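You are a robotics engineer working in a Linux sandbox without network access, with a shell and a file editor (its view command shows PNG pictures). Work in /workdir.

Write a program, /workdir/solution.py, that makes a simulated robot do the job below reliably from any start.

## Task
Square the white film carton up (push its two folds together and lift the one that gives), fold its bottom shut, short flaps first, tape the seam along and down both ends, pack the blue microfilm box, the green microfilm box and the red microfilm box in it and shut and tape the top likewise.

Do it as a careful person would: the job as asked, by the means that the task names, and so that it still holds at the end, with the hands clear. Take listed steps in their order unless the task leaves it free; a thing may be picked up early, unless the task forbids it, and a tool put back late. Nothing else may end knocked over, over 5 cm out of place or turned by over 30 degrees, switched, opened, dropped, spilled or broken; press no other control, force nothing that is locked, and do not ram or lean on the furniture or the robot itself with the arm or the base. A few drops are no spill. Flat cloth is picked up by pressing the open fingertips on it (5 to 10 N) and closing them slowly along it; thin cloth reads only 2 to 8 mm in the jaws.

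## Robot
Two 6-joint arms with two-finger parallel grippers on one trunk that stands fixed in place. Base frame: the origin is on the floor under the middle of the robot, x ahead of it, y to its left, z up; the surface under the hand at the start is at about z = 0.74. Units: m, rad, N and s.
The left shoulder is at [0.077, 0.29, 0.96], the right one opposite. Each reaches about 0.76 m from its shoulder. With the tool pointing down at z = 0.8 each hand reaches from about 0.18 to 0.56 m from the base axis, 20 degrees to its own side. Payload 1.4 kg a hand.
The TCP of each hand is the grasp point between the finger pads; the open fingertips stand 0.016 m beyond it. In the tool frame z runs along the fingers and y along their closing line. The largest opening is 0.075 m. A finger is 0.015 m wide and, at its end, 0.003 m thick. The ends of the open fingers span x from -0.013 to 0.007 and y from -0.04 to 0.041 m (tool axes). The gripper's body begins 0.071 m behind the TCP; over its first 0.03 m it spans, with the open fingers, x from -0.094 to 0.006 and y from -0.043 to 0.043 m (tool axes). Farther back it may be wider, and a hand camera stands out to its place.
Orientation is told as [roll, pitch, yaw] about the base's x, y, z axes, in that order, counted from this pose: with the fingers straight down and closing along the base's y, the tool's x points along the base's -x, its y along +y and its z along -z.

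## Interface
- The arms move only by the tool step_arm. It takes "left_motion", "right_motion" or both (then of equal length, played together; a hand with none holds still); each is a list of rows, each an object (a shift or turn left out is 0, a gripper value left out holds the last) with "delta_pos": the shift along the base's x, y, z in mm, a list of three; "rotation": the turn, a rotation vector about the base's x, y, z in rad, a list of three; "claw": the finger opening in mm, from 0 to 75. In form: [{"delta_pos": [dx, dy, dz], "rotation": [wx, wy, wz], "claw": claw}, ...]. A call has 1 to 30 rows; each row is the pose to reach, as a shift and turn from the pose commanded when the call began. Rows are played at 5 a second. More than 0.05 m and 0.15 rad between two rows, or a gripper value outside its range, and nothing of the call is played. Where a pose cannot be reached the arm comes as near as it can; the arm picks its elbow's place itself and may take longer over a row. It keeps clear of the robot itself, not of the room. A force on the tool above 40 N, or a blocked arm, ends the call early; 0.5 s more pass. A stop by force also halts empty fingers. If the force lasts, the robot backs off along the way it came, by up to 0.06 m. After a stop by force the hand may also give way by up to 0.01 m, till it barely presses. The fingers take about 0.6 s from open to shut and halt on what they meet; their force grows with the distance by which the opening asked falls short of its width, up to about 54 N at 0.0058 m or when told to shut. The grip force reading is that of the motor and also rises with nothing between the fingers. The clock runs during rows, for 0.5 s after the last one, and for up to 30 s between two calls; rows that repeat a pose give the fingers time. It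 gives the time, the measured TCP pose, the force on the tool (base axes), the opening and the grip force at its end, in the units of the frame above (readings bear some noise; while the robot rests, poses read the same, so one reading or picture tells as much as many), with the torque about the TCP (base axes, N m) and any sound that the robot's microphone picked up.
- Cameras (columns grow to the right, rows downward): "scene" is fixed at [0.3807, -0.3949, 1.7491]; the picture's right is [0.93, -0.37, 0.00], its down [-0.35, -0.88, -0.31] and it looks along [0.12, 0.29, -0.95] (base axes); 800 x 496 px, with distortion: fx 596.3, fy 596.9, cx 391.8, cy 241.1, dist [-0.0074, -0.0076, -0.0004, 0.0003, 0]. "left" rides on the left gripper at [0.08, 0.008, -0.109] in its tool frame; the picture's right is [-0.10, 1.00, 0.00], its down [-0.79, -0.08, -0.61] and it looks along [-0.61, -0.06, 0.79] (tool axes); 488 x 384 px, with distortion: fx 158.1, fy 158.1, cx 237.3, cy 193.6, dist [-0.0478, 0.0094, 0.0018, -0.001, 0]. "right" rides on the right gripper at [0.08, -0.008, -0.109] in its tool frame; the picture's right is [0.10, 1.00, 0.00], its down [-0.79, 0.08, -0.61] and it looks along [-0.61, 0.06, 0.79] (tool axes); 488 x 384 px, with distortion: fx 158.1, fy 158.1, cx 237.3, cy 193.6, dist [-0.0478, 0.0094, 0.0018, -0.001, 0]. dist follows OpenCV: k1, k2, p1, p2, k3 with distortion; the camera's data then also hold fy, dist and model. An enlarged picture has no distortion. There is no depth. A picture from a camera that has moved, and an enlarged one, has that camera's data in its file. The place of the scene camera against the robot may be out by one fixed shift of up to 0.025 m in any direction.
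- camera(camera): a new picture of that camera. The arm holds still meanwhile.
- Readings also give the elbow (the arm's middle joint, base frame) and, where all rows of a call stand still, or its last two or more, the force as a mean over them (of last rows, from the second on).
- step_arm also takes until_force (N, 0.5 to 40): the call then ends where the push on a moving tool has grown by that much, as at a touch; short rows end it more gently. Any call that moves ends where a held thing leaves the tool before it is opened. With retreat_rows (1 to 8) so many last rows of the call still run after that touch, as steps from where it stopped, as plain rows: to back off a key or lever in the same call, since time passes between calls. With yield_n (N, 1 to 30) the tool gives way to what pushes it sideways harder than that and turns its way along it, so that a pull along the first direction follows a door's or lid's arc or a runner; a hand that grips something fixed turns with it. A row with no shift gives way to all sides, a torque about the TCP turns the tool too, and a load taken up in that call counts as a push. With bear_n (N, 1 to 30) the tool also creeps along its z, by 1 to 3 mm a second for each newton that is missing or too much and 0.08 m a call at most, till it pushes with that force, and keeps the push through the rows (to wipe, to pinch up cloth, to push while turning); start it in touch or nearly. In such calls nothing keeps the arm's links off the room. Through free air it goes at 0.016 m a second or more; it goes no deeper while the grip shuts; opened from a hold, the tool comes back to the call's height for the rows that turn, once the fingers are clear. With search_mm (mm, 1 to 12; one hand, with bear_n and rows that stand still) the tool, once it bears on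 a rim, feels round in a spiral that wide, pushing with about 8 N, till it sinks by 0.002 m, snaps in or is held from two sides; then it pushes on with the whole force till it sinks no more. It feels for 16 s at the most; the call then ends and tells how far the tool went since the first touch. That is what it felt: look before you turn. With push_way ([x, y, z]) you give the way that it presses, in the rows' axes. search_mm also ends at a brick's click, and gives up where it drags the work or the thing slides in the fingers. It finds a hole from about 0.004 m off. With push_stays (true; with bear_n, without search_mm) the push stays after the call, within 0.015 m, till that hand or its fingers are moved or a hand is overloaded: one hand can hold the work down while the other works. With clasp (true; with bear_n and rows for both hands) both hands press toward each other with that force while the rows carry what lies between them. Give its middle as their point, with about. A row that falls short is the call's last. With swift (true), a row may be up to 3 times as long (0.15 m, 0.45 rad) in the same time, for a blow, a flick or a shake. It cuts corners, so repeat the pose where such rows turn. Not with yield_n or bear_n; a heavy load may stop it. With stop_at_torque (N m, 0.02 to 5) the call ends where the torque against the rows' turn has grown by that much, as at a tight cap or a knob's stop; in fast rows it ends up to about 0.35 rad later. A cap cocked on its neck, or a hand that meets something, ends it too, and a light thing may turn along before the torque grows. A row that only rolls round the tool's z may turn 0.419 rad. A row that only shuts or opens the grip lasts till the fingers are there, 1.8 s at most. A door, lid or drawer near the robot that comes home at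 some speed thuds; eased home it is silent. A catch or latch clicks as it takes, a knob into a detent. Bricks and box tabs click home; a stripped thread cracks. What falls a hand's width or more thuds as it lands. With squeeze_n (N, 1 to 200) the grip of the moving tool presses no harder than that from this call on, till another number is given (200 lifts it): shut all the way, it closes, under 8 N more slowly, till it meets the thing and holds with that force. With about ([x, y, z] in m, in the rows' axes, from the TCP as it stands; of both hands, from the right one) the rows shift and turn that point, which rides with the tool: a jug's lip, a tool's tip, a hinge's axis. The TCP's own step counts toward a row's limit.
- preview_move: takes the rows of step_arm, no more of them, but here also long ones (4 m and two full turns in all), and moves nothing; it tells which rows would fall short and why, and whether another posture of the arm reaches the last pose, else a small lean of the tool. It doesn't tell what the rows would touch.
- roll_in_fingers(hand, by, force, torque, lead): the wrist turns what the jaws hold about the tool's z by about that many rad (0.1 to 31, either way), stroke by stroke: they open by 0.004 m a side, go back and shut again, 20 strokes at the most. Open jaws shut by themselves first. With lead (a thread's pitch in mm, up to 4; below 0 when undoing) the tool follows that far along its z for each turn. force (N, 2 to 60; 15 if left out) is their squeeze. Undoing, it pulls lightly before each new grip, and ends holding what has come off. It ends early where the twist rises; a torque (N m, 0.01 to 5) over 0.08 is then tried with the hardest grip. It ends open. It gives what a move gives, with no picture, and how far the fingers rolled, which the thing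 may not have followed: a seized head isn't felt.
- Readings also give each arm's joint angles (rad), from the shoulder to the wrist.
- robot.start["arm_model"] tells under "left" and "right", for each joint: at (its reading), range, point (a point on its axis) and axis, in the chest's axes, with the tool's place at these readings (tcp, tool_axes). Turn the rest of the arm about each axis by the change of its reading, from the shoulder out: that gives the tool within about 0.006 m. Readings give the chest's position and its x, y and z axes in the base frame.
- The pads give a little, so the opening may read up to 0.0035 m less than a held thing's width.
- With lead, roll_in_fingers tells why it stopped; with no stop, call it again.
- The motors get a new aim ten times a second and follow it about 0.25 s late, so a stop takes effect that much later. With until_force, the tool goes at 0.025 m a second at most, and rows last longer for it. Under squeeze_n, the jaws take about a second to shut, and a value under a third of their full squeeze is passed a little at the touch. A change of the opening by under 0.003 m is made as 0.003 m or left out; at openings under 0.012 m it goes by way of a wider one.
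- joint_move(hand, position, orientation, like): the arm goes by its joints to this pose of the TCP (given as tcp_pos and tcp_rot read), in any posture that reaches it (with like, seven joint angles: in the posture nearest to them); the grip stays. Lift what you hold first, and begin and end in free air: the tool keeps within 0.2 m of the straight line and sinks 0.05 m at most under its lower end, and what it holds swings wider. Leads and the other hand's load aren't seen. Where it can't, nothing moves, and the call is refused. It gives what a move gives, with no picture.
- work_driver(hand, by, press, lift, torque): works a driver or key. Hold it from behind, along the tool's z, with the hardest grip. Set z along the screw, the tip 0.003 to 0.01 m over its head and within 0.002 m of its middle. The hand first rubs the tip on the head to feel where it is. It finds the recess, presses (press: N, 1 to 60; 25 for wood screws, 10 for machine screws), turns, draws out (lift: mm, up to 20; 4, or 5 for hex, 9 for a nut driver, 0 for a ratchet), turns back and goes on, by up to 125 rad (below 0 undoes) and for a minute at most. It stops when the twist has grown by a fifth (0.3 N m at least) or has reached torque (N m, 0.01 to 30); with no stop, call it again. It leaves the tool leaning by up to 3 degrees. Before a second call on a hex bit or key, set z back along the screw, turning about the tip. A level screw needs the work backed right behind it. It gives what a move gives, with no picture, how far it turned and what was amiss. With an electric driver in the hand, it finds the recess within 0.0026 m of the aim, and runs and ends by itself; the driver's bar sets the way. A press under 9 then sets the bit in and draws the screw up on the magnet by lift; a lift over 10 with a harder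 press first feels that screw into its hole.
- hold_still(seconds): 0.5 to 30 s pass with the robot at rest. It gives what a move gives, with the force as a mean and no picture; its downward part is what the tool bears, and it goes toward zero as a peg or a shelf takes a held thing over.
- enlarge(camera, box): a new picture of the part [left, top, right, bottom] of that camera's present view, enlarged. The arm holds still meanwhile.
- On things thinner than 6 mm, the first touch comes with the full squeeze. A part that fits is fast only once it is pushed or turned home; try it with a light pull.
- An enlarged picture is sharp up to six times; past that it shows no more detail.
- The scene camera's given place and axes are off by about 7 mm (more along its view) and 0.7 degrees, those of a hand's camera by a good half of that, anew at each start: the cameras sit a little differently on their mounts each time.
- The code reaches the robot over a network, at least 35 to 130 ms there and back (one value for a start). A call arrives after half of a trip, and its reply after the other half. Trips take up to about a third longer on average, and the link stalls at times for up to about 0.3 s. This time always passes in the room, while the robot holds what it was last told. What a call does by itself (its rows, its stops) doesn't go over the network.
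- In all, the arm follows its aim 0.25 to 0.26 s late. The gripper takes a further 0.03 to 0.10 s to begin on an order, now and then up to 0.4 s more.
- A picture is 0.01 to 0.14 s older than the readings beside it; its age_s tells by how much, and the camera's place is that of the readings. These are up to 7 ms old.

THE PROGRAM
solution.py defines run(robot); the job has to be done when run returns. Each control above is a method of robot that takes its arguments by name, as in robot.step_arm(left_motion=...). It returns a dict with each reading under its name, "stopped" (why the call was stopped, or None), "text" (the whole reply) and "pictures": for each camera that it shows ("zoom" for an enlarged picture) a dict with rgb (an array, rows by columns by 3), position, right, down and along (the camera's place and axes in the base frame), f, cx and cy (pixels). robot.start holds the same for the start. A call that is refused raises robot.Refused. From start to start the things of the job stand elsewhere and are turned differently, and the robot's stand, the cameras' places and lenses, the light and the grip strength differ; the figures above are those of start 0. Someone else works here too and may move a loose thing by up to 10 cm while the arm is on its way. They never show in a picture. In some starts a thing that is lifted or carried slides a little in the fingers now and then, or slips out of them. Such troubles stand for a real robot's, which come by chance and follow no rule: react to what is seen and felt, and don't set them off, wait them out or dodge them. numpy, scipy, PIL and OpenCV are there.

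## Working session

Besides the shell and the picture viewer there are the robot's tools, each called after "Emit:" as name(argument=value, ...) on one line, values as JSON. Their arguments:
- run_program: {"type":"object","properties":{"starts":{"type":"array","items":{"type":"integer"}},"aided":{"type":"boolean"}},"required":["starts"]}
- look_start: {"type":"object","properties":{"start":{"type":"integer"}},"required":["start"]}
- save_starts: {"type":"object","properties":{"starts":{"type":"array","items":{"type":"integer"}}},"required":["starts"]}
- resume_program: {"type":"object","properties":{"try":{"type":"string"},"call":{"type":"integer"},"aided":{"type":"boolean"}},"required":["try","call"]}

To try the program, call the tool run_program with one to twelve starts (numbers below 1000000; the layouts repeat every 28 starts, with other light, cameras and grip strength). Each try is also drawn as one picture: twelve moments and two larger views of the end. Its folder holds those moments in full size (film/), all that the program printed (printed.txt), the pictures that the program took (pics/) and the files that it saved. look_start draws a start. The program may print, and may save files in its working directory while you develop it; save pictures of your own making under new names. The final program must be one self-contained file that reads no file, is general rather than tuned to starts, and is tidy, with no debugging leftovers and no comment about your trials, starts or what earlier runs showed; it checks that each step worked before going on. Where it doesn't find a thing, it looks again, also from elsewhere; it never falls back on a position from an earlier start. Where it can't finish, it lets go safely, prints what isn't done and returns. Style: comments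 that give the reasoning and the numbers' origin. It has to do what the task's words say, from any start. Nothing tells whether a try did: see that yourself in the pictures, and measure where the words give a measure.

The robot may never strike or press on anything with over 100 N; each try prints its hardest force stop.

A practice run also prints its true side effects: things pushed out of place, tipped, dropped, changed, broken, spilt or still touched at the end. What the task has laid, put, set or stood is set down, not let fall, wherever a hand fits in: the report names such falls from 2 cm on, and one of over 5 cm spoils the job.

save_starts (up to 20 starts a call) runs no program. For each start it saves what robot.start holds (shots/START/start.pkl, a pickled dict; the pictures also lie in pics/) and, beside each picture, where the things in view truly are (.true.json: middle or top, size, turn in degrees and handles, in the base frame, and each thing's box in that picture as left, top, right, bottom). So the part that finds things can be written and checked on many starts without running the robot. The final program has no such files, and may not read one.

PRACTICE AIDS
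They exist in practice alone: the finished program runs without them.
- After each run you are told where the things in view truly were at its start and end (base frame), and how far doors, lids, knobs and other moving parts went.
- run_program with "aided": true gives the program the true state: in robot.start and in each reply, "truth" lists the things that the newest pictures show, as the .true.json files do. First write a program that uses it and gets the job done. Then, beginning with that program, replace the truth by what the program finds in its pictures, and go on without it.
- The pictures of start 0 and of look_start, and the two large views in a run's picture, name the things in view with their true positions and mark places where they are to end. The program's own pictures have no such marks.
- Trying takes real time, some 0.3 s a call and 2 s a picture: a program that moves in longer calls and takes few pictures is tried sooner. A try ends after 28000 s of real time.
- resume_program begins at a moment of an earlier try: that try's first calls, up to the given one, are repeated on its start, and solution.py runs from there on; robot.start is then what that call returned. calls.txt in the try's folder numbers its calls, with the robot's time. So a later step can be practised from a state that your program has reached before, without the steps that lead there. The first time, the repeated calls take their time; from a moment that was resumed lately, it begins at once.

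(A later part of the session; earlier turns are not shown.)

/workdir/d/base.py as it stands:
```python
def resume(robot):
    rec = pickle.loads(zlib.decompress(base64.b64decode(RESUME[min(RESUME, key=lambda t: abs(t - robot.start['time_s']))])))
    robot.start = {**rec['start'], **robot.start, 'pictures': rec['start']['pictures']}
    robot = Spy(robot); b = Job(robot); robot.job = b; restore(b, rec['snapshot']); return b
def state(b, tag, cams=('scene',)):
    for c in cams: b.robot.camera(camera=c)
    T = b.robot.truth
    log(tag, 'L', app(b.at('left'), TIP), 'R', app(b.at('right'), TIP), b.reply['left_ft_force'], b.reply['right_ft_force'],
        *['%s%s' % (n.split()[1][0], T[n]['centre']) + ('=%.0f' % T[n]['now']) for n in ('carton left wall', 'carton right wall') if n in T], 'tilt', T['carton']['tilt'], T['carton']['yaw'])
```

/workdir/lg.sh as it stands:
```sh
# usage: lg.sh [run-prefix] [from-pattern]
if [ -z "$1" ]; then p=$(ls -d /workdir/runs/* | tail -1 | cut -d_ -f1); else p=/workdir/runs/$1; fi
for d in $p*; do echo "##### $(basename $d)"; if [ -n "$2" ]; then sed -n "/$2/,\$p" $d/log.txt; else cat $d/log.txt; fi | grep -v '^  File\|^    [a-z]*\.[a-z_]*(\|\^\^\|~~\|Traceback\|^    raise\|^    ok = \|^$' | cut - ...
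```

Emit:
resume_program(try="054_start3", call=96, aided=true)

```text
start 3: the program crashed; ended at 247 s after 1 calls; force stops 1, the hardest at 40 N; side effects: none; picture: runs/064_start3/film.png
truly, at the start (base frame, m): white film carton middle [0.366, -0.088, 0.742], turned -58.0 degrees; blue microfilm box middle [0.314, 0.274, 0.789], turned -16.0 degrees; white film carton inside top [0.322, -0.115, 0.828], turned -58.0 degrees; green microfilm box middle [0.409, 0.144, 0.789], turned -93.0 degrees; red microfilm box middle [0.557, 0.227, 0.789], turned 4.0 degrees; white film carton left bottom flap middle [0.265, -0.11, 0.749], turned to 0.0 degrees (shut 90.0, open 0.0); white film carton left wall middle [0.347, -0.058, 0.749], turned to 2.0 degrees (shut 90.0, open 0.0); white film carton front bottom flap middle [0.281, -0.142, 0.742], turned to 0.0 degrees (shut 90.0, open 0.0); white film carton left top flap middle [0.429, -0.006, 0.749], turned to 0.0 degrees (shut 90.0, open 0.0); white film carton front top flap middle [0.452, -0.033, 0.742], turned to 0.0 degrees (shut 90.0, open 0.0); white film carton back bottom flap middle [0.372, -0.285, 0.752], turned to 0.0 degrees (shut 90.0, open 0.0); white film carton back wall middle [0.457, -0.231, 0.752], turned to 178.0 degrees (shut 90.0, open 0.0); white film carton right bottom flap middle [0.394, -0.313, 0.745], turned to -0.0 degrees (shut 90.0, open 0.0); white film carton back top flap middle [0.543, -0.177, 0.752], turned to 0.0 degrees (shut 90.0, open 0.0)
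truly, at the end (base frame, m): white film carton middle [0.464, -0.158, 0.742], turned -91.0 degrees; blue microfilm box middle [0.301, 0.35, 0.789], turned -90.0 degrees; white film carton inside top [0.412, -0.156, 0.829], turned -91.0 degrees; green microfilm box middle [0.48, 0.351, 0.789], turned -90.0 degrees; red microfilm box middle [0.401, 0.347, 0.789], turned 90.0 degrees; white film carton right wall middle [0.461, -0.285, 0.828], turned to 86.4 degrees (shut 90.0, open 0.0); white film carton right bottom flap middle [0.363, -0.282, 0.828], turned to -0.0 degrees (shut 90.0, open 0.0); white film carton right top flap middle [0.558, -0.287, 0.828], turned to -0.0 degrees (shut 90.0, open 0.0); white film carton front bottom flap middle [0.362, -0.155, 0.742], turned to -0.0 degrees (shut 90.0, open 0.0); white film carton back bottom flap middle [0.362, -0.166, 0.915], turned to 0.0 degrees (shut 90.0, open 0.0); white film carton left bottom flap middle [0.369, -0.039, 0.829], turned to 0.3 degrees (shut 90.0, open 0.0); white film carton front top flap middle [0.565, -0.16, 0.742], turned to 0.0 degrees (shut 90.0, open 0.0); white film carton back wall middle [0.463, -0.168, 0.915], turned to 93.6 degrees (shut 90.0, open 0.0); white film carton back top flap middle [0.565, -0.17, 0.915], turned to 0.0 degrees (shut 90.0, open 0.0); white film carton left wall middle [0.466, -0.041, 0.829], turned to 86.4 degrees (shut 90.0, open 0.0); white film carton left top flap middle [0.564, -0.043, 0.829], turned to 0.0 degrees (shut 90.0, open 0.0)
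truly, parts that move: white film carton left bottom flap turns from 90 (shut) to 0 (open) degrees: 0 at the start, 0 to 0.3 on the way, 0.3 at the end; white film carton left wall turns from 90 (shut) to 0 (open) degrees: 2 at the start, 2 to 86.4 on the way, 86.4 at the end; white film carton front bottom flap turns from 90 (shut) to 0 (open) degrees: 0 at the start, 0 to 0 on the way, -0 at the end; white film carton left top flap turns from 90 (shut) to 0 (open) degrees: 0 at the start, 0 to 0 on the way, 0 at the end; white film carton front top flap turns from 90 (shut) to 0 (open) degrees: 0 at the start, 0 to 0 on the way, 0 at the end; white film carton back bottom flap turns from 90 (shut) to 0 (open) degrees: 0 at the start, 0 to 0 on the way, 0 at the end; white film carton back wall turns from 90 (shut) to 0 (open) degrees: 178 at the start, 93.6 to 178 on the way, 93.6 at the end; white film carton right bottom flap turns from 90 (shut) to 0 (open) degrees: -0 at the start, -0 to -0 on the way, -0 at the end
Traceback (most recent call last):
  File "solution.py", line 1599, in run
    b.travel('right', tip_pose([0.455, -0.31, 0.765], np.eye(3) @ cl(-1, 50, 60)[:3, :3]), 0.0, margin=0.012); R = cl(-1, 50, 60)[:3, :3]
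    ~~~~~~~~^^^^^^^^^^^^^^^^^^^^^^^^^^^^^^^^^^^^^^^^^^^^^^^^^^^^^^^^^^^^^^^^^^^^^^^^^^^^^^^^^^^^^^^^^^^^^^^^^
  File "solution.py", line 399, in travel
    self.move(hand, poses[:-1], claw, step=step + 0.008, turn=0.145)
    ~~~~~~~~~^^^^^^^^^^^^^^^^^^^^^^^^^^^^^^^^^^^^^^^^^^^^^^^^^^^^^^^
  File "solution.py", line 339, in move
    self.go(**{hand: poses}, claw=None if claw is None else {hand: claw}, **options)
    ~~~~~~~^^^^^^^^^^^^^^^^^^^^^^^^^^^^^^^^^^^^^^^^^^^^^^^^^^^^^^^^^^^^^^^^^^^^^^^^^
  File "solution.py", line 333, in go
    raise Failed("a move was cut short: " + why)
<run_path>.Failed: a move was cut short: stopped in row 24 (right hand): the force on the tool passed its limit at 40 N (the readings are from after the stop); the commanded pose is now the measured one
```

```bash
cd /workdir; sh lg.sh
```

```text
##### 064_start3
      247.2 STOP stopped in row 24 (right hand): the force on the tool passed its limit at 40 N (the readings are from after the stop); the commanded pose is now the m
```

```bash
cd /workdir && sed -i 's/cl(-1, 50, 60)/cl(-1, 50, 65, 10)/g; s/0.752\]/0.757]/g' d/cl.py && RES="054_start3 5" python3 mk.py d/base.py d/cl.py
```

```text
resume 054_start3 call 96 standing it bottom up 241.5 241.5
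```

Emit:
resume_program(try="054_start3", call=96, aided=true)

```text
start 3: the program crashed; ended at 248 s after 2 calls; force stops 0; side effects: film carton right is still touched; picture: runs/065_start3/film.png
truly, at the start (base frame, m): white film carton middle [0.366, -0.088, 0.742], turned -58.0 degrees; blue microfilm box middle [0.314, 0.274, 0.789], turned -16.0 degrees; white film carton inside top [0.322, -0.115, 0.828], turned -58.0 degrees; green microfilm box middle [0.409, 0.144, 0.789], turned -93.0 degrees; red microfilm box middle [0.557, 0.227, 0.789], turned 4.0 degrees; white film carton left bottom flap middle [0.265, -0.11, 0.749], turned to 0.0 degrees (shut 90.0, open 0.0); white film carton left wall middle [0.347, -0.058, 0.749], turned to 2.0 degrees (shut 90.0, open 0.0); white film carton front bottom flap middle [0.281, -0.142, 0.742], turned to 0.0 degrees (shut 90.0, open 0.0); white film carton left top flap middle [0.429, -0.006, 0.749], turned to 0.0 degrees (shut 90.0, open 0.0); white film carton front top flap middle [0.452, -0.033, 0.742], turned to 0.0 degrees (shut 90.0, open 0.0); white film carton back bottom flap middle [0.372, -0.285, 0.752], turned to 0.0 degrees (shut 90.0, open 0.0); white film carton back wall middle [0.457, -0.231, 0.752], turned to 178.0 degrees (shut 90.0, open 0.0); white film carton right bottom flap middle [0.394, -0.313, 0.745], turned to -0.0 degrees (shut 90.0, open 0.0); white film carton back top flap middle [0.543, -0.177, 0.752], turned to 0.0 degrees (shut 90.0, open 0.0)
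truly, at the end (base frame, m): white film carton middle [0.466, -0.101, 0.742], turned -94.0 degrees; blue microfilm box middle [0.301, 0.35, 0.789], turned -90.0 degrees; white film carton inside top [0.414, -0.097, 0.828], turned -94.0 degrees; green microfilm box middle [0.48, 0.351, 0.789], turned -90.0 degrees; red microfilm box middle [0.401, 0.347, 0.789], turned 90.0 degrees; white film carton right wall middle [0.458, -0.233, 0.828], turned to 83.0 degrees (shut 90.0, open 0.0); white film carton right bottom flap middle [0.36, -0.226, 0.828], turned to -0.0 degrees (shut 90.0, open 0.0); white film carton right top flap middle [0.555, -0.239, 0.828], turned to -0.0 degrees (shut 90.0, open 0.0); white film carton back bottom flap middle [0.364, -0.115, 0.914], turned to 0.0 degrees (shut 90.0, open 0.0); white film carton front bottom flap middle [0.365, -0.094, 0.742], turned to 0.0 degrees (shut 90.0, open 0.0); white film carton front top flap middle [0.567, -0.107, 0.742], turned to 0.0 degrees (shut 90.0, open 0.0); white film carton back wall middle [0.465, -0.121, 0.914], turned to 97.0 degrees (shut 90.0, open 0.0); white film carton left bottom flap middle [0.376, 0.017, 0.828], turned to 0.3 degrees (shut 90.0, open 0.0); white film carton back top flap middle [0.566, -0.128, 0.914], turned to 0.0 degrees (shut 90.0, open 0.0); white film carton left wall middle [0.473, 0.011, 0.828], turned to 83.0 degrees (shut 90.0, open 0.0); white film carton left top flap middle [0.57, 0.005, 0.828], turned to 0.0 degrees (shut 90.0, open 0.0)
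truly, parts that move: white film carton left bottom flap turns from 90 (shut) to 0 (open) degrees: 0 at the start, 0 to 0.3 on the way, 0.3 at the end; white film carton left wall turns from 90 (shut) to 0 (open) degrees: 2 at the start, 2 to 86.4 on the way, 83 at the end; white film carton front bottom flap turns from 90 (shut) to 0 (open) degrees: 0 at the start, 0 to 0 on the way, 0 at the end; white film carton left top flap turns from 90 (shut) to 0 (open) degrees: 0 at the start, 0 to 0 on the way, 0 at the end; white film carton front top flap turns from 90 (shut) to 0 (open) degrees: 0 at the start, 0 to 0 on the way, 0 at the end; white film carton back bottom flap turns from 90 (shut) to 0 (open) degrees: 0 at the start, 0 to 0 on the way, 0 at the end; white film carton back wall turns from 90 (shut) to 0 (open) degrees: 178 at the start, 93.6 to 178 on the way, 97 at the end; white film carton right bottom flap turns from 90 (shut) to 0 (open) degrees: -0 at the start, -0 to -0 on the way, -0 at the end
Traceback (most recent call last):
  File "solution.py", line 1600, in run
    b.move('right', [tip_pose([0.455, -0.30, 0.757], R), tip_pose([0.455, -0.18, 0.757], R), tip_pose([0.455, -0.22, 0.77], R)], step=0.012)
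    ~~~~~~^^^^^^^^^^^^^^^^^^^^^^^^^^^^^^^^^^^^^^^^^^^^^^^^^^^^^^^^^^^^^^^^^^^^^^^^^^^^^^^^^^^^^^^^^^^^^^^^^^^^^^^^^^^^^^^^^^^^^^^^^^^^^^^^^^
  File "solution.py", line 339, in move
    self.go(**{hand: poses}, claw=None if claw is None else {hand: claw}, **options)
    ~~~~~~~^^^^^^^^^^^^^^^^^^^^^^^^^^^^^^^^^^^^^^^^^^^^^^^^^^^^^^^^^^^^^^^^^^^^^^^^^
  File "solution.py", line 333, in go
    raise Failed("a move was cut short: " + why)
<run_path>.Failed: a move was cut short: out of reach
```

```bash
cd /workdir; sh lg.sh
```

```text
##### 065_start3
```

```bash
cd /workdir && ls && wc -l p/*.py d/*.py && cat p/60_job.py
```

```text
__pycache__
d
dev.py
dry.py
ed.py
lay.py
layouts.pkl
lg.sh
mk.py
old
ov.py
p
pics
runs
sh.py
shots
solution.py
src
start0
t1.py
t2.py
t3.py
t4.py
t9.py
tr.py
v
   97 p/00_geo.py
  160 p/10_arm.py
  142 p/20_hands.py
  171 p/30_things.py
  215 p/35_view.py
  250 p/40_eyes.py
  108 p/50_carry.py
  401 p/60_job.py
    9 d/base.py
   18 d/c1.py
   25 d/cl.py
   25 d/fr.py
   35 d/run.py
   34 d/spy.py
 1690 total


# ---------------------------------------------------------------- the job

BENCH_Y = -0.16         # the carton is worked on here, where the right hand can lead the gun round both ends
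ROLL_YAW = -4           # degrees; turned so, it is clasped with both wrists well within their range
PACK_Y = 0.09           # and packed here, where the left hand reaches straight down into all of it
SLOTS = (-0.062, 0, 0.062)     # along the carton: room for a finger between boxes, and for the gripper at the ends
CLEAR_Y = 0.262         # clasping the carton, the left wrist comes down as far out as BENCH_Y + 0.4


class Job(Carrier):
    def __init__(self, robot):
        super().__init__(robot)
        self.gun_home = None
        self.packed = []

    def lying_place(self):
        """Lying, the carton is 0.286 m long; that fits between the table's edge and the leaflet."""
        return flat_pose(max(0.44, self.front + 0.16), BENCH_Y, rad(ROLL_YAW), TABLE)

    def standing_place(self, yaw=3):
        """A turn of 3 degrees keeps both arms away from their joints' stops while folding and taping."""
        return flat_pose(max(0.43, self.front + 0.1), BENCH_Y, rad(yaw), TABLE)

    def packing_place(self):
        return flat_pose(max(0.39, self.front + 0.1), PACK_Y, 0, TABLE)

    def gun_places(self):
        """Out of the right arm's way, and turned so that it can be taken for taping."""
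        room = self.room(["gun", "table", "stand"])
        places = [flat_pose(max(0.36, self.front + 0.06), y, rad(yaw), TABLE + GUN_HALF[2])
                  for y in (-0.66, -0.64, -0.62) for yaw in (35, 50)]
        return [T for T in places if self.free_at("gun", T, room, 0.015)]

    def survey(self):
        self.calibrate()
        view = self.view()
        self.read_table(view)
        seen = {colour: spot(view, colour) for colour in COLOURS}
        self.loose = {colour: T for colour, T in seen.items() if T is not None}
        self.find_carton()
        for name in KINDS:
            if name not in self.loose:
                self.find(name)

    def park_gun(self):
        def remember():
            if self.gun_home is None:
                self.gun_home = self.held["right"][2]

        self.shift("gun", GUN_GRIPS, self.gun_places(), remember)

    def park_boxes(self):
        """Stand the boxes where they leave room for the work, and can be taken from straight above."""
        carton = Carton(self.packing_place(), True, lower=SHUT)

        def parked(colour, T):
            later = Room({**{name: box for name, box in self.obstacles().items()
                             if not name.startswith((colour, "carton"))}, **carton.plates()})
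            corners = block(T, BOX)
            return (corners[:, 1].min() > CLEAR_Y and corners[:, 1].max() < self.left_edge + 0.01
                    and any(self.fits(colour, T, grip, later) for grip in PACKING_GRIPS))

        for _ in range(6):
            waiting = [c for c in COLOURS if c not in self.packed and not parked(c, self.loose[c])]
            if not waiting:
                return
            plans = []
            for colour in waiting:
                room = self.room([colour, "table", "stand"])
                places = [flat_pose(x, y, rad(yaw), TABLE + BOX[2]) for y in (0.35, 0.33, 0.4, 0.45)
                          for x in np.arange(max(self.front + 0.04, 0.3), 0.58, 0.02) for yaw in (90, 270)]
                places = [T for T in places if self.free_at(colour, T, room, 0.034) and parked(colour, T)]
                for rank, least in enumerate((0.012, 0.003)):
                    plan = self.plan_shift(colour, self.loose[colour], BOX_GRIPS, places, self.room([colour]), least)
                    if plan:
                        plans.append((rank, -self.loose[colour][1, 3], colour, places))
                        break
            if not plans:
                raise Failed("no grip reaches the %s box" % waiting[0])
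            self.shift(min(plans)[2], BOX_GRIPS, min(plans)[3])
        raise Failed("the boxes are still in the way")

    def drag(self):
        """Slide the flat carton to the bench under a fingertip of each hand."""
        goal = self.lying_place()
        for _ in range(4):
            self.look()
            start = self.carton.place
            shift, turn = apart(start, goal)
            if shift < 0.022 and turn < rad(6):
                return

            def tips(place, height, force=0.0):
                poses = []
                for hand, y in zip(HANDS, (0.07, -0.2)):
                    point = app(place, [-0.03, y, height])
                    out = (point - self.arm[hand].point[0]) * [1, 1, 0]
                    lean = np.interp(np.linalg.norm(out), [0.4, 0.56], [0, rad(22)])
                    R = axes(unit(out) * math.sin(lean) - EZ * math.cos(lean), -out)
                    poses.append(self.pushing(hand, tip_pose(point, R), -force * EZ))
                return poses

            for hand, T in zip(HANDS, tips(start, 0.05)):
                self.travel(hand, T, 0.0)
            self.check_carton()
            self.go(*tips(start, 0.012), step=0.01)
            self.go(*tips(start, 0.004, 5), step=0.004, rest=2)
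            ends = {h: goal @ inv(start) @ self.at(h) for h in HANDS}
            way = [tips(between(start, goal, f), 0.004, 5) for f in np.linspace(0.1, 1, 10)]
            self.go(*map(list, zip(*way)), step=0.012, rest=2)
            self.catch_up(ends)
            self.carton.place = goal
            self.go(*[raised(self.at(h), 0.04) for h in HANDS], step=0.01)
        raise Failed("the flat carton does not follow the fingers")

    def look(self, *shapes):
        self.check_boxes(self.find_carton(*shapes))

    def square(self):
        """The left fingertip holds the lower layer by the ledge where its long flap sticks out, 4 mm
        beyond the short flap above. The right one pushes the right fold toward the left one and, as it
        gives, lifts it along its arc. A crease only keeps 90 degrees after a bend to 135 held for 25 s."""
        place = self.carton.place

        def left(x, z):
            return place @ tip_pose([x, 0, z], leaning(1, 0, 29))

        def right(point, angle=0):
            tilt = np.interp(angle, [0, 50, 90, 170], [0.25, 0.6, 0.7, 0.4])
            return place @ tip_pose(point, rot(EX, tilt) @ rot(EY, -0.4) @ DOWN, (0, 0.003, 0.016))

        def arc(angle, r=0.155):
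            way = rot(EX, -rad(angle))
            return right([0, -LONG, 0.003] + way @ [0, -r, -np.interp(angle, [0, 20], [-low, 0.004])], angle)

        self.travel("left", left(-0.11, 0.04), 0.0)
        self.travel("right", right([0, -0.303, 0.04]), 0.0)
        self.check_carton()
        # The fingertips are not quite where they are read, so both feel for their level first.
        self.go(left(-0.11, 0.022), right([0, -0.303, 0.014]), step=0.01)
        self.go(left(-0.11, 0), right([0, -0.303, -0.008]), step=0.004, rest=1)
        top = app(self.at("left"), TIP)[2] - TABLE
        low = app(self.at("right"), (0, 0.003, 0.016))[2] - TABLE
        log("    levels", top - 0.0112, low)  #D
        self.move("left", [left(-0.11, top + 0.01), left(-0.165, top + 0.01), left(-0.165, top - 0.004)], step=0.01)
        self.move("left", left(-0.134, top - 0.004), step=0.004)
        self.go(left(-0.132, top - 0.02), right([0, -0.303, low + 0.002]), step=0.004)
        self.move("right", [arc(angle) for angle in (*range(0, 20, 2), *range(20, 136, 5))], step=0.01)
        self.wait(25)
        self.move("right", [arc(angle) for angle in range(130, 74, -5)] + [arc(65, 0.2)])
        self.move("left", [left(-0.15, top + 0.03), left(-0.19, top + 0.06)], step=0.015)
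        self.carton.square = 90.0
        self.look(*[replace(self.carton, square=angle) for angle in (90, 80, 100, 65, 45, 25, FLAT)])
        if abs(self.carton.square - 90) > 10:
            raise Failed("the carton has not stayed square")

    def roll(self, goal):
        """Turn the carton by a quarter, top away from the robot, and set it down at goal. It hangs between
        two fingertips on its end walls. They are set off its centre of mass so that it swings most of
        the way round when lifted; lowering it about its far edge does the rest."""
        carton = self.carton
        if carton.standing:
            pivot, edge, near = np.array([-0.055, 0, 0.125]), WIDE + CARD, WALL + FLAP
            after = Carton(goal, upper=carton.lower, lower=carton.upper)
        else:
            pivot, edge, near = np.array([-0.042, 0, 0.082]), WALL + (FLAP if carton.lower == OPEN else CARD), WIDE + CARD
            after = replace(carton, place=goal, standing=True, square=90.0)

        def tips(axle, back=0.0, press=0.0, lift=0.0):
            return [self.pushing(h, axle @ pose(SIDE[h] * (span / 2 + back) * EY) @ clasp(SIDE[h]),
                                 lift * EZ - SIDE[h] * press * axle[:3, 1]) for h in HANDS]

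        def carry(axles, step):
            self.go(*map(list, zip(*[tips(axle, 0, 7, 0.6) for axle in axles])), step=step, rest=2)

        span = 2 * (LONG + CARD)
        # A tube that isn't quite square leans sideways.
        foot = flat_pose(*carton.middle()[:2, 3], yaw_of(carton.place), TABLE)
        axle = foot @ pose(pivot)
        for hand, T in zip(HANDS, tips(axle, 0.028)):
            self.travel(hand, T, 0.0, margin=0.018)
        self.check_carton()
        self.go(*tips(axle), step=0.01)
        # The fingertips are not quite where they are read, so they close in till the carton stops them.
        for _ in range(5):
            self.go(*tips(axle, 0, 7), step=0.005, rest=2)
            left, right = (app(inv(axle) @ self.at(h) @ inv(clasp(SIDE[h])), np.zeros(3)) for h in HANDS)
            span, before = left[1] - right[1], span
            log("    span", span, left, right, self.reply["left_ft_force"], self.reply["right_ft_force"])  #D
            if span > before - 0.002:
                break
        if abs(span - 2 * (LONG + CARD)) > 0.022:
            raise Failed("the fingertips have not met the carton's end walls")
        arm = np.array([pivot[0] - edge, 0, pivot[2]])
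        arc = [goal @ pose(rot(EY, rad(angle)) @ arm - near * EX) for angle in np.linspace(76, 90, 4)]
        height = np.linalg.norm(arm) + 0.016
        carry([pose(app(foot, [pivot[0] + 0.04, 0, height]), goal[:3, :3])], 0.008)
        carry([moved(arc[0], [-0.01, 0, TABLE + height - arc[0][2, 3]])], 0.012)
        self.wait(1)
        carry(arc, 0.008)
        self.go(*tips(arc[-1], 0.004), step=0.006)
        self.go(*tips(arc[-1], 0.03), step=0.015)
        self.carton = after
        self.look(after, replace(carton, place=goal))
        if self.carton.standing != after.standing:
            raise Failed("the carton has not turned over")

    def slide(self, goal):
        """Draw the standing carton to goal by its left short flap."""
        for slack in (1, 1, 1.5, 2):
            start, top = self.carton.place, self.carton.top()
            shift, turn = apart(start, goal)
            if shift < 0.014 * slack and turn < rad(2.5) * slack:
                return
            # The flap bends by about 5 mm before the carton follows.
            change = moved(goal, np.clip(goal[1, 3] - start[1, 3], -0.005, 0.005) * EY) @ inv(start)
            room = self.room(["carton"])
            grips = [top @ flap_grip(flip, pitch) for pitch in (0, 15, 30, 45) for flip in (1, -1)]
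            grips = [T for T in grips if self.clearance("left", [T, backed(T, 0.06), change @ T, backed(change @ T, 0.06)],
                                                        gripper_balls(0.04), room, 0.12) > 0.01]
            if not grips:
                raise Failed("the carton is out of the left hand's reach")
            self.travel("left", backed(grips[0], 0.06), 0.04)
            self.check_carton()
            self.move("left", grips[0], step=0.012)
            self.grip_flap("left")
            end = change @ self.at("left")
            self.move("left", change @ grips[0], step=0.012, turn=0.04, rest=2)
            self.catch_up({"left": end})
            self.relax("left")
            self.jaws("left", 0.03)
            self.move("left", backed(self.aim["left"], 0.06), step=0.02)
            self.carton.place = goal
            self.look()
        raise Failed("the carton does not follow the hand")

    def grip_flap(self, hand):
        self.jaws(hand, 0.0, squeeze_n=30)
        self.wait(0.5)
        log("    flap", self.width(hand))  #D

    def crease(self, most):
        """Fold both short flaps in at once, so that the pushes cancel. Held down for a while, they spring
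        back only halfway."""
        top = self.carton.top()

        def tips(*angles):
            return [[top @ creaser(SIDE[h], angle) for angle in angles] for h in HANDS]

        for hand, (T,) in zip(HANDS, tips(-25)):
            self.travel(hand, T, 0.0, margin=0.018)
        self.check_carton()
        self.go(*tips(*np.linspace(-15, most, 13)))
        self.wait(12)
        self.go(*tips(*np.linspace(most, 45, 7)))
        self.go(*[raised(T, 0.05) for T, in tips(40)])
        self.carton.upper = (0, 52, 0, 52)

    def close(self):
        """Shut the upper flaps, the short ones first. The left hand stays on them till they are taped."""
        self.crease(108 if self.carton.lower == OPEN else 100)        # with boxes inside they go no deeper
        self.look()
        top = self.carton.top()
        self.travel("left", top @ backed(far_grip(0), 0.06), 0.03, margin=0.018)
        self.travel("right", top @ presser(0.08), 0.0, margin=0.015)
        self.check_carton()
        self.move("right", top @ presser(-0.004), step=0.01, rest=1)
        self.move("left", top @ far_grip(0), step=0.01)
        self.grip_flap("left")
        # From about 40 degrees on, the far flap itself keeps the short ones down.
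        self.move("left", [top @ far_grip(angle) for angle in range(5, 46, 5)])
        self.move("right", top @ presser(0.09), step=0.02)
        self.move("left", [top @ far_grip(angle) for angle in range(50, 71, 5)])
        self.carton.upper = (0, 90, 68, 90)
        self.travel("right", top @ anchor(68, 0.025), margin=0.012)
        self.move("right", self.pushing("right", top @ anchor(68), -3 * EZ), step=0.008)
        self.jaws("left", 0.014)
        self.move("left", raised(top @ backed(far_grip(68), 0.06), 0.004), step=0.012)
        self.move("right", [self.pushing("right", top @ anchor(angle), -force * EZ)
                            for angle, force in ((75, 6), (82, 8), (90, 14))], step=0.006, rest=2)
        self.carton.upper = (0, 90, 90, 90)
        log("    anchor", app(inv(top) @ self.at("right"), TIP))  #D
        self.travel("left", raised(top @ holder(-10), 0.04), STRADDLE, margin=0.012)
        self.move("left", top @ holder(-10), step=0.012)
        self.move("left", [self.pushing("left", top @ holder(angle), -top[:3, :3] @ on_flap(-EX, 0, angle, 0)[2] * force)
                           for angle, force in [(a, 3) for a in range(0, 90, 6)] + [(90, 8), (90, 16)]], step=0.008, rest=2)
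        self.carton.upper = SHUT
        log("    holder", app(inv(top) @ self.at("left"), TIP))  #D
        self.move("right", raised(top @ anchor(90), 0.05), step=0.01)
        self.find_carton(hands=["right"])
        log("    holder", app(inv(self.carton.top()) @ self.at("left"), TIP))  #D

    def tape(self):
        """Lead the gun's roller up the right end wall, along the seam and down the left end wall."""
        self.take("gun", lambda T: TAPING_GRIP)
        _, grip, park = self.held["right"]
        top = self.carton.top()
        roller = app(inv(grip), ROLLER)
        offset = np.zeros(3)               # where the roller is read, less where it truly is

        def aim(y, z, lean, along=0.0, down=0.0):
            return self.pushing("right", top @ moved(gun_at(y, z, lean), offset) @ grip,
                                top[:3, :3] @ [0, along, -down], roller)

        def lead(*points, step=0.006):
            self.move("right", [aim(*point) for point in points], step=step, turn=0.05, rest=1)

        def press(*point):
            """The roller is far out from the wrist, so its true place is found by pressing it on."""
            axis = 1 if point[3] else 2
            for _ in range(2):
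                lead(point)
                offset[axis] = app(inv(top) @ self.at("right"), roller)[axis] - point[axis - 1]
                log("    offset", offset, self.reply["right_ft_force"])  #D
            lead(point)

        wall, lid = LONG + CARD + ROLLER_R, CARD + ROLLER_R
        self.travel("right", top @ gun_at(-wall - 0.045, -0.055, -25) @ grip, margin=0.02, step=0.03)
        self.wait(0.5)  #D
        self.view(), self.view("right"), self.view("left"), self.robot.dev_gun(top @ gun_at(-wall - 0.045, -0.055, -25), top)  #D
        lead((-wall - 0.01, -0.055, -25))
        press(-wall, -0.055, -25, 5.5, 0)
        lead((-wall, 0, -20, 5.5), (-wall + 0.002, lid, -10, 3), (-LONG, lid + 0.003, 5))
        press(-0.105, lid, 15, 0, 5)
        lead((-0.05, lid, 15, 0, 5))
        self.view()  #D
        # The tape now holds the flaps, and the left hand gets out of the way.
        self.move("left", [top @ holder(90), top @ holder(90, 0.04)], step=0.01)
        self.withdraw("left", 0.0)
        lead((0.08, lid, 15, 0, 5), (0.108, lid, 45, 0, 5), (0.112, lid, 80, 0, 4), (0.113, lid, 88, 0, 4))
        self.view()  #D
        # The carton would slide away from the roller on its end wall, so the left hand comes back on the lid.
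        self.travel("left", top @ steadier(0.03), margin=0.018)
        self.move("left", [top @ steadier(), self.pushing("left", top @ steadier(), -13 * EZ)], step=0.006, rest=1)
        lead((LONG + 0.006, lid, 88, 0, 1), (wall, 0.003, 90, -1))
        press(wall, -0.012, 95, -5.5, 0)
        # Tipped back, the gun brings its blade to the tape, which parts as the gun is drawn away.
        lead((wall, -0.055, 95, -5.5), (wall, -0.055, 80, -4), (wall + 0.004, -0.055, 68, -4), (wall + 0.035, -0.055, 70))
        lead((wall + 0.065, -0.045, 72), step=0.012)
        self.move("left", [top @ steadier(), top @ steadier(0.04)], step=0.01)
        self.withdraw("left")
        self.set_down("right", park)
        self.look()

    def pack(self):
        """Stand the boxes side by side across the carton. High up the arm only reaches with a leaning
        hand, and only the carton's left end; so each box goes in there and straightens on the way down."""
        for colour, y in zip(COLOURS, SLOTS):
            if colour in self.packed:
                continue

            def choose(T):
                room = self.room([colour])
                return max(PACKING_GRIPS, key=lambda grip: self.fits(colour, T, grip, room))

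            def over(y, height):
                T = self.carton.place @ flat_pose(-0.016, y, np.pi * (grip[0, 0] > 0), 2 * CARD + BOX[2]) @ grip
                lean = np.interp(height, [0.02, 0.22], [0, rad(28)])
                return pose(T[:3, 3] + EZ * height, rot(self.carton.place[:3, 1], -lean) @ T[:3, :3])

            self.take(colour, choose)
            grip = self.held["left"][1]
            self.travel("left", over(SLOTS[-1], 0.225), margin=0.016, step=0.03)
            self.check_carton()
            self.check_grip("left")
            way = [over(SLOTS[-1], height) for height in np.linspace(0.205, 0.025, 10)] + [over(y, 0.02)]
            self.move("left", [self.pushing("left", T) for T in way], step=0.012)
            self.move("left", self.pushing("left", over(y, -0.002)), step=0.006, rest=2)
            log("    in", app(inv(over(y, 0)), self.at("left")[:3, 3]), self.reply["left_ft_force"])  #D
            self.release("left")
            self.jaws("left", 0.052)
            self.packed.append(colour)
            self.move("left", [over(y, 0.045), over(SLOTS[-1], 0.06), over(SLOTS[-1], 0.15)], step=0.02)
            self.view("left")  #D

    def return_gun(self):
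        self.shift("gun", GUN_GRIPS, [self.gun_home])
        for hand in HANDS:
            self.withdraw(hand)
        self.view()  #D

    def steps(self):
        return [("finding the things", self.survey),
                ("moving the tape gun aside", self.park_gun),
                ("moving the boxes aside", self.park_boxes),
                ("pulling the flat carton into reach", self.drag),
                ("squaring the carton", self.square),
                ("standing it bottom up", lambda: self.roll(self.standing_place(ROLL_YAW))),
                ("lining it up", lambda: self.slide(self.standing_place())),
                ("folding the bottom shut", self.close),
                ("taping the bottom", self.tape),
                ("laying it on its side", lambda: self.roll(self.lying_place())),
                ("standing it upright", lambda: self.roll(self.standing_place(ROLL_YAW))),
                ("drawing it to the boxes", lambda: self.slide(self.packing_place())),
                ("packing the boxes", self.pack),
                ("drawing it back", lambda: self.slide(self.standing_place())),
                ("folding the top shut", self.close),
                ("taping the top", self.tape),
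                ("putting the tape gun back", self.return_gun)]
```

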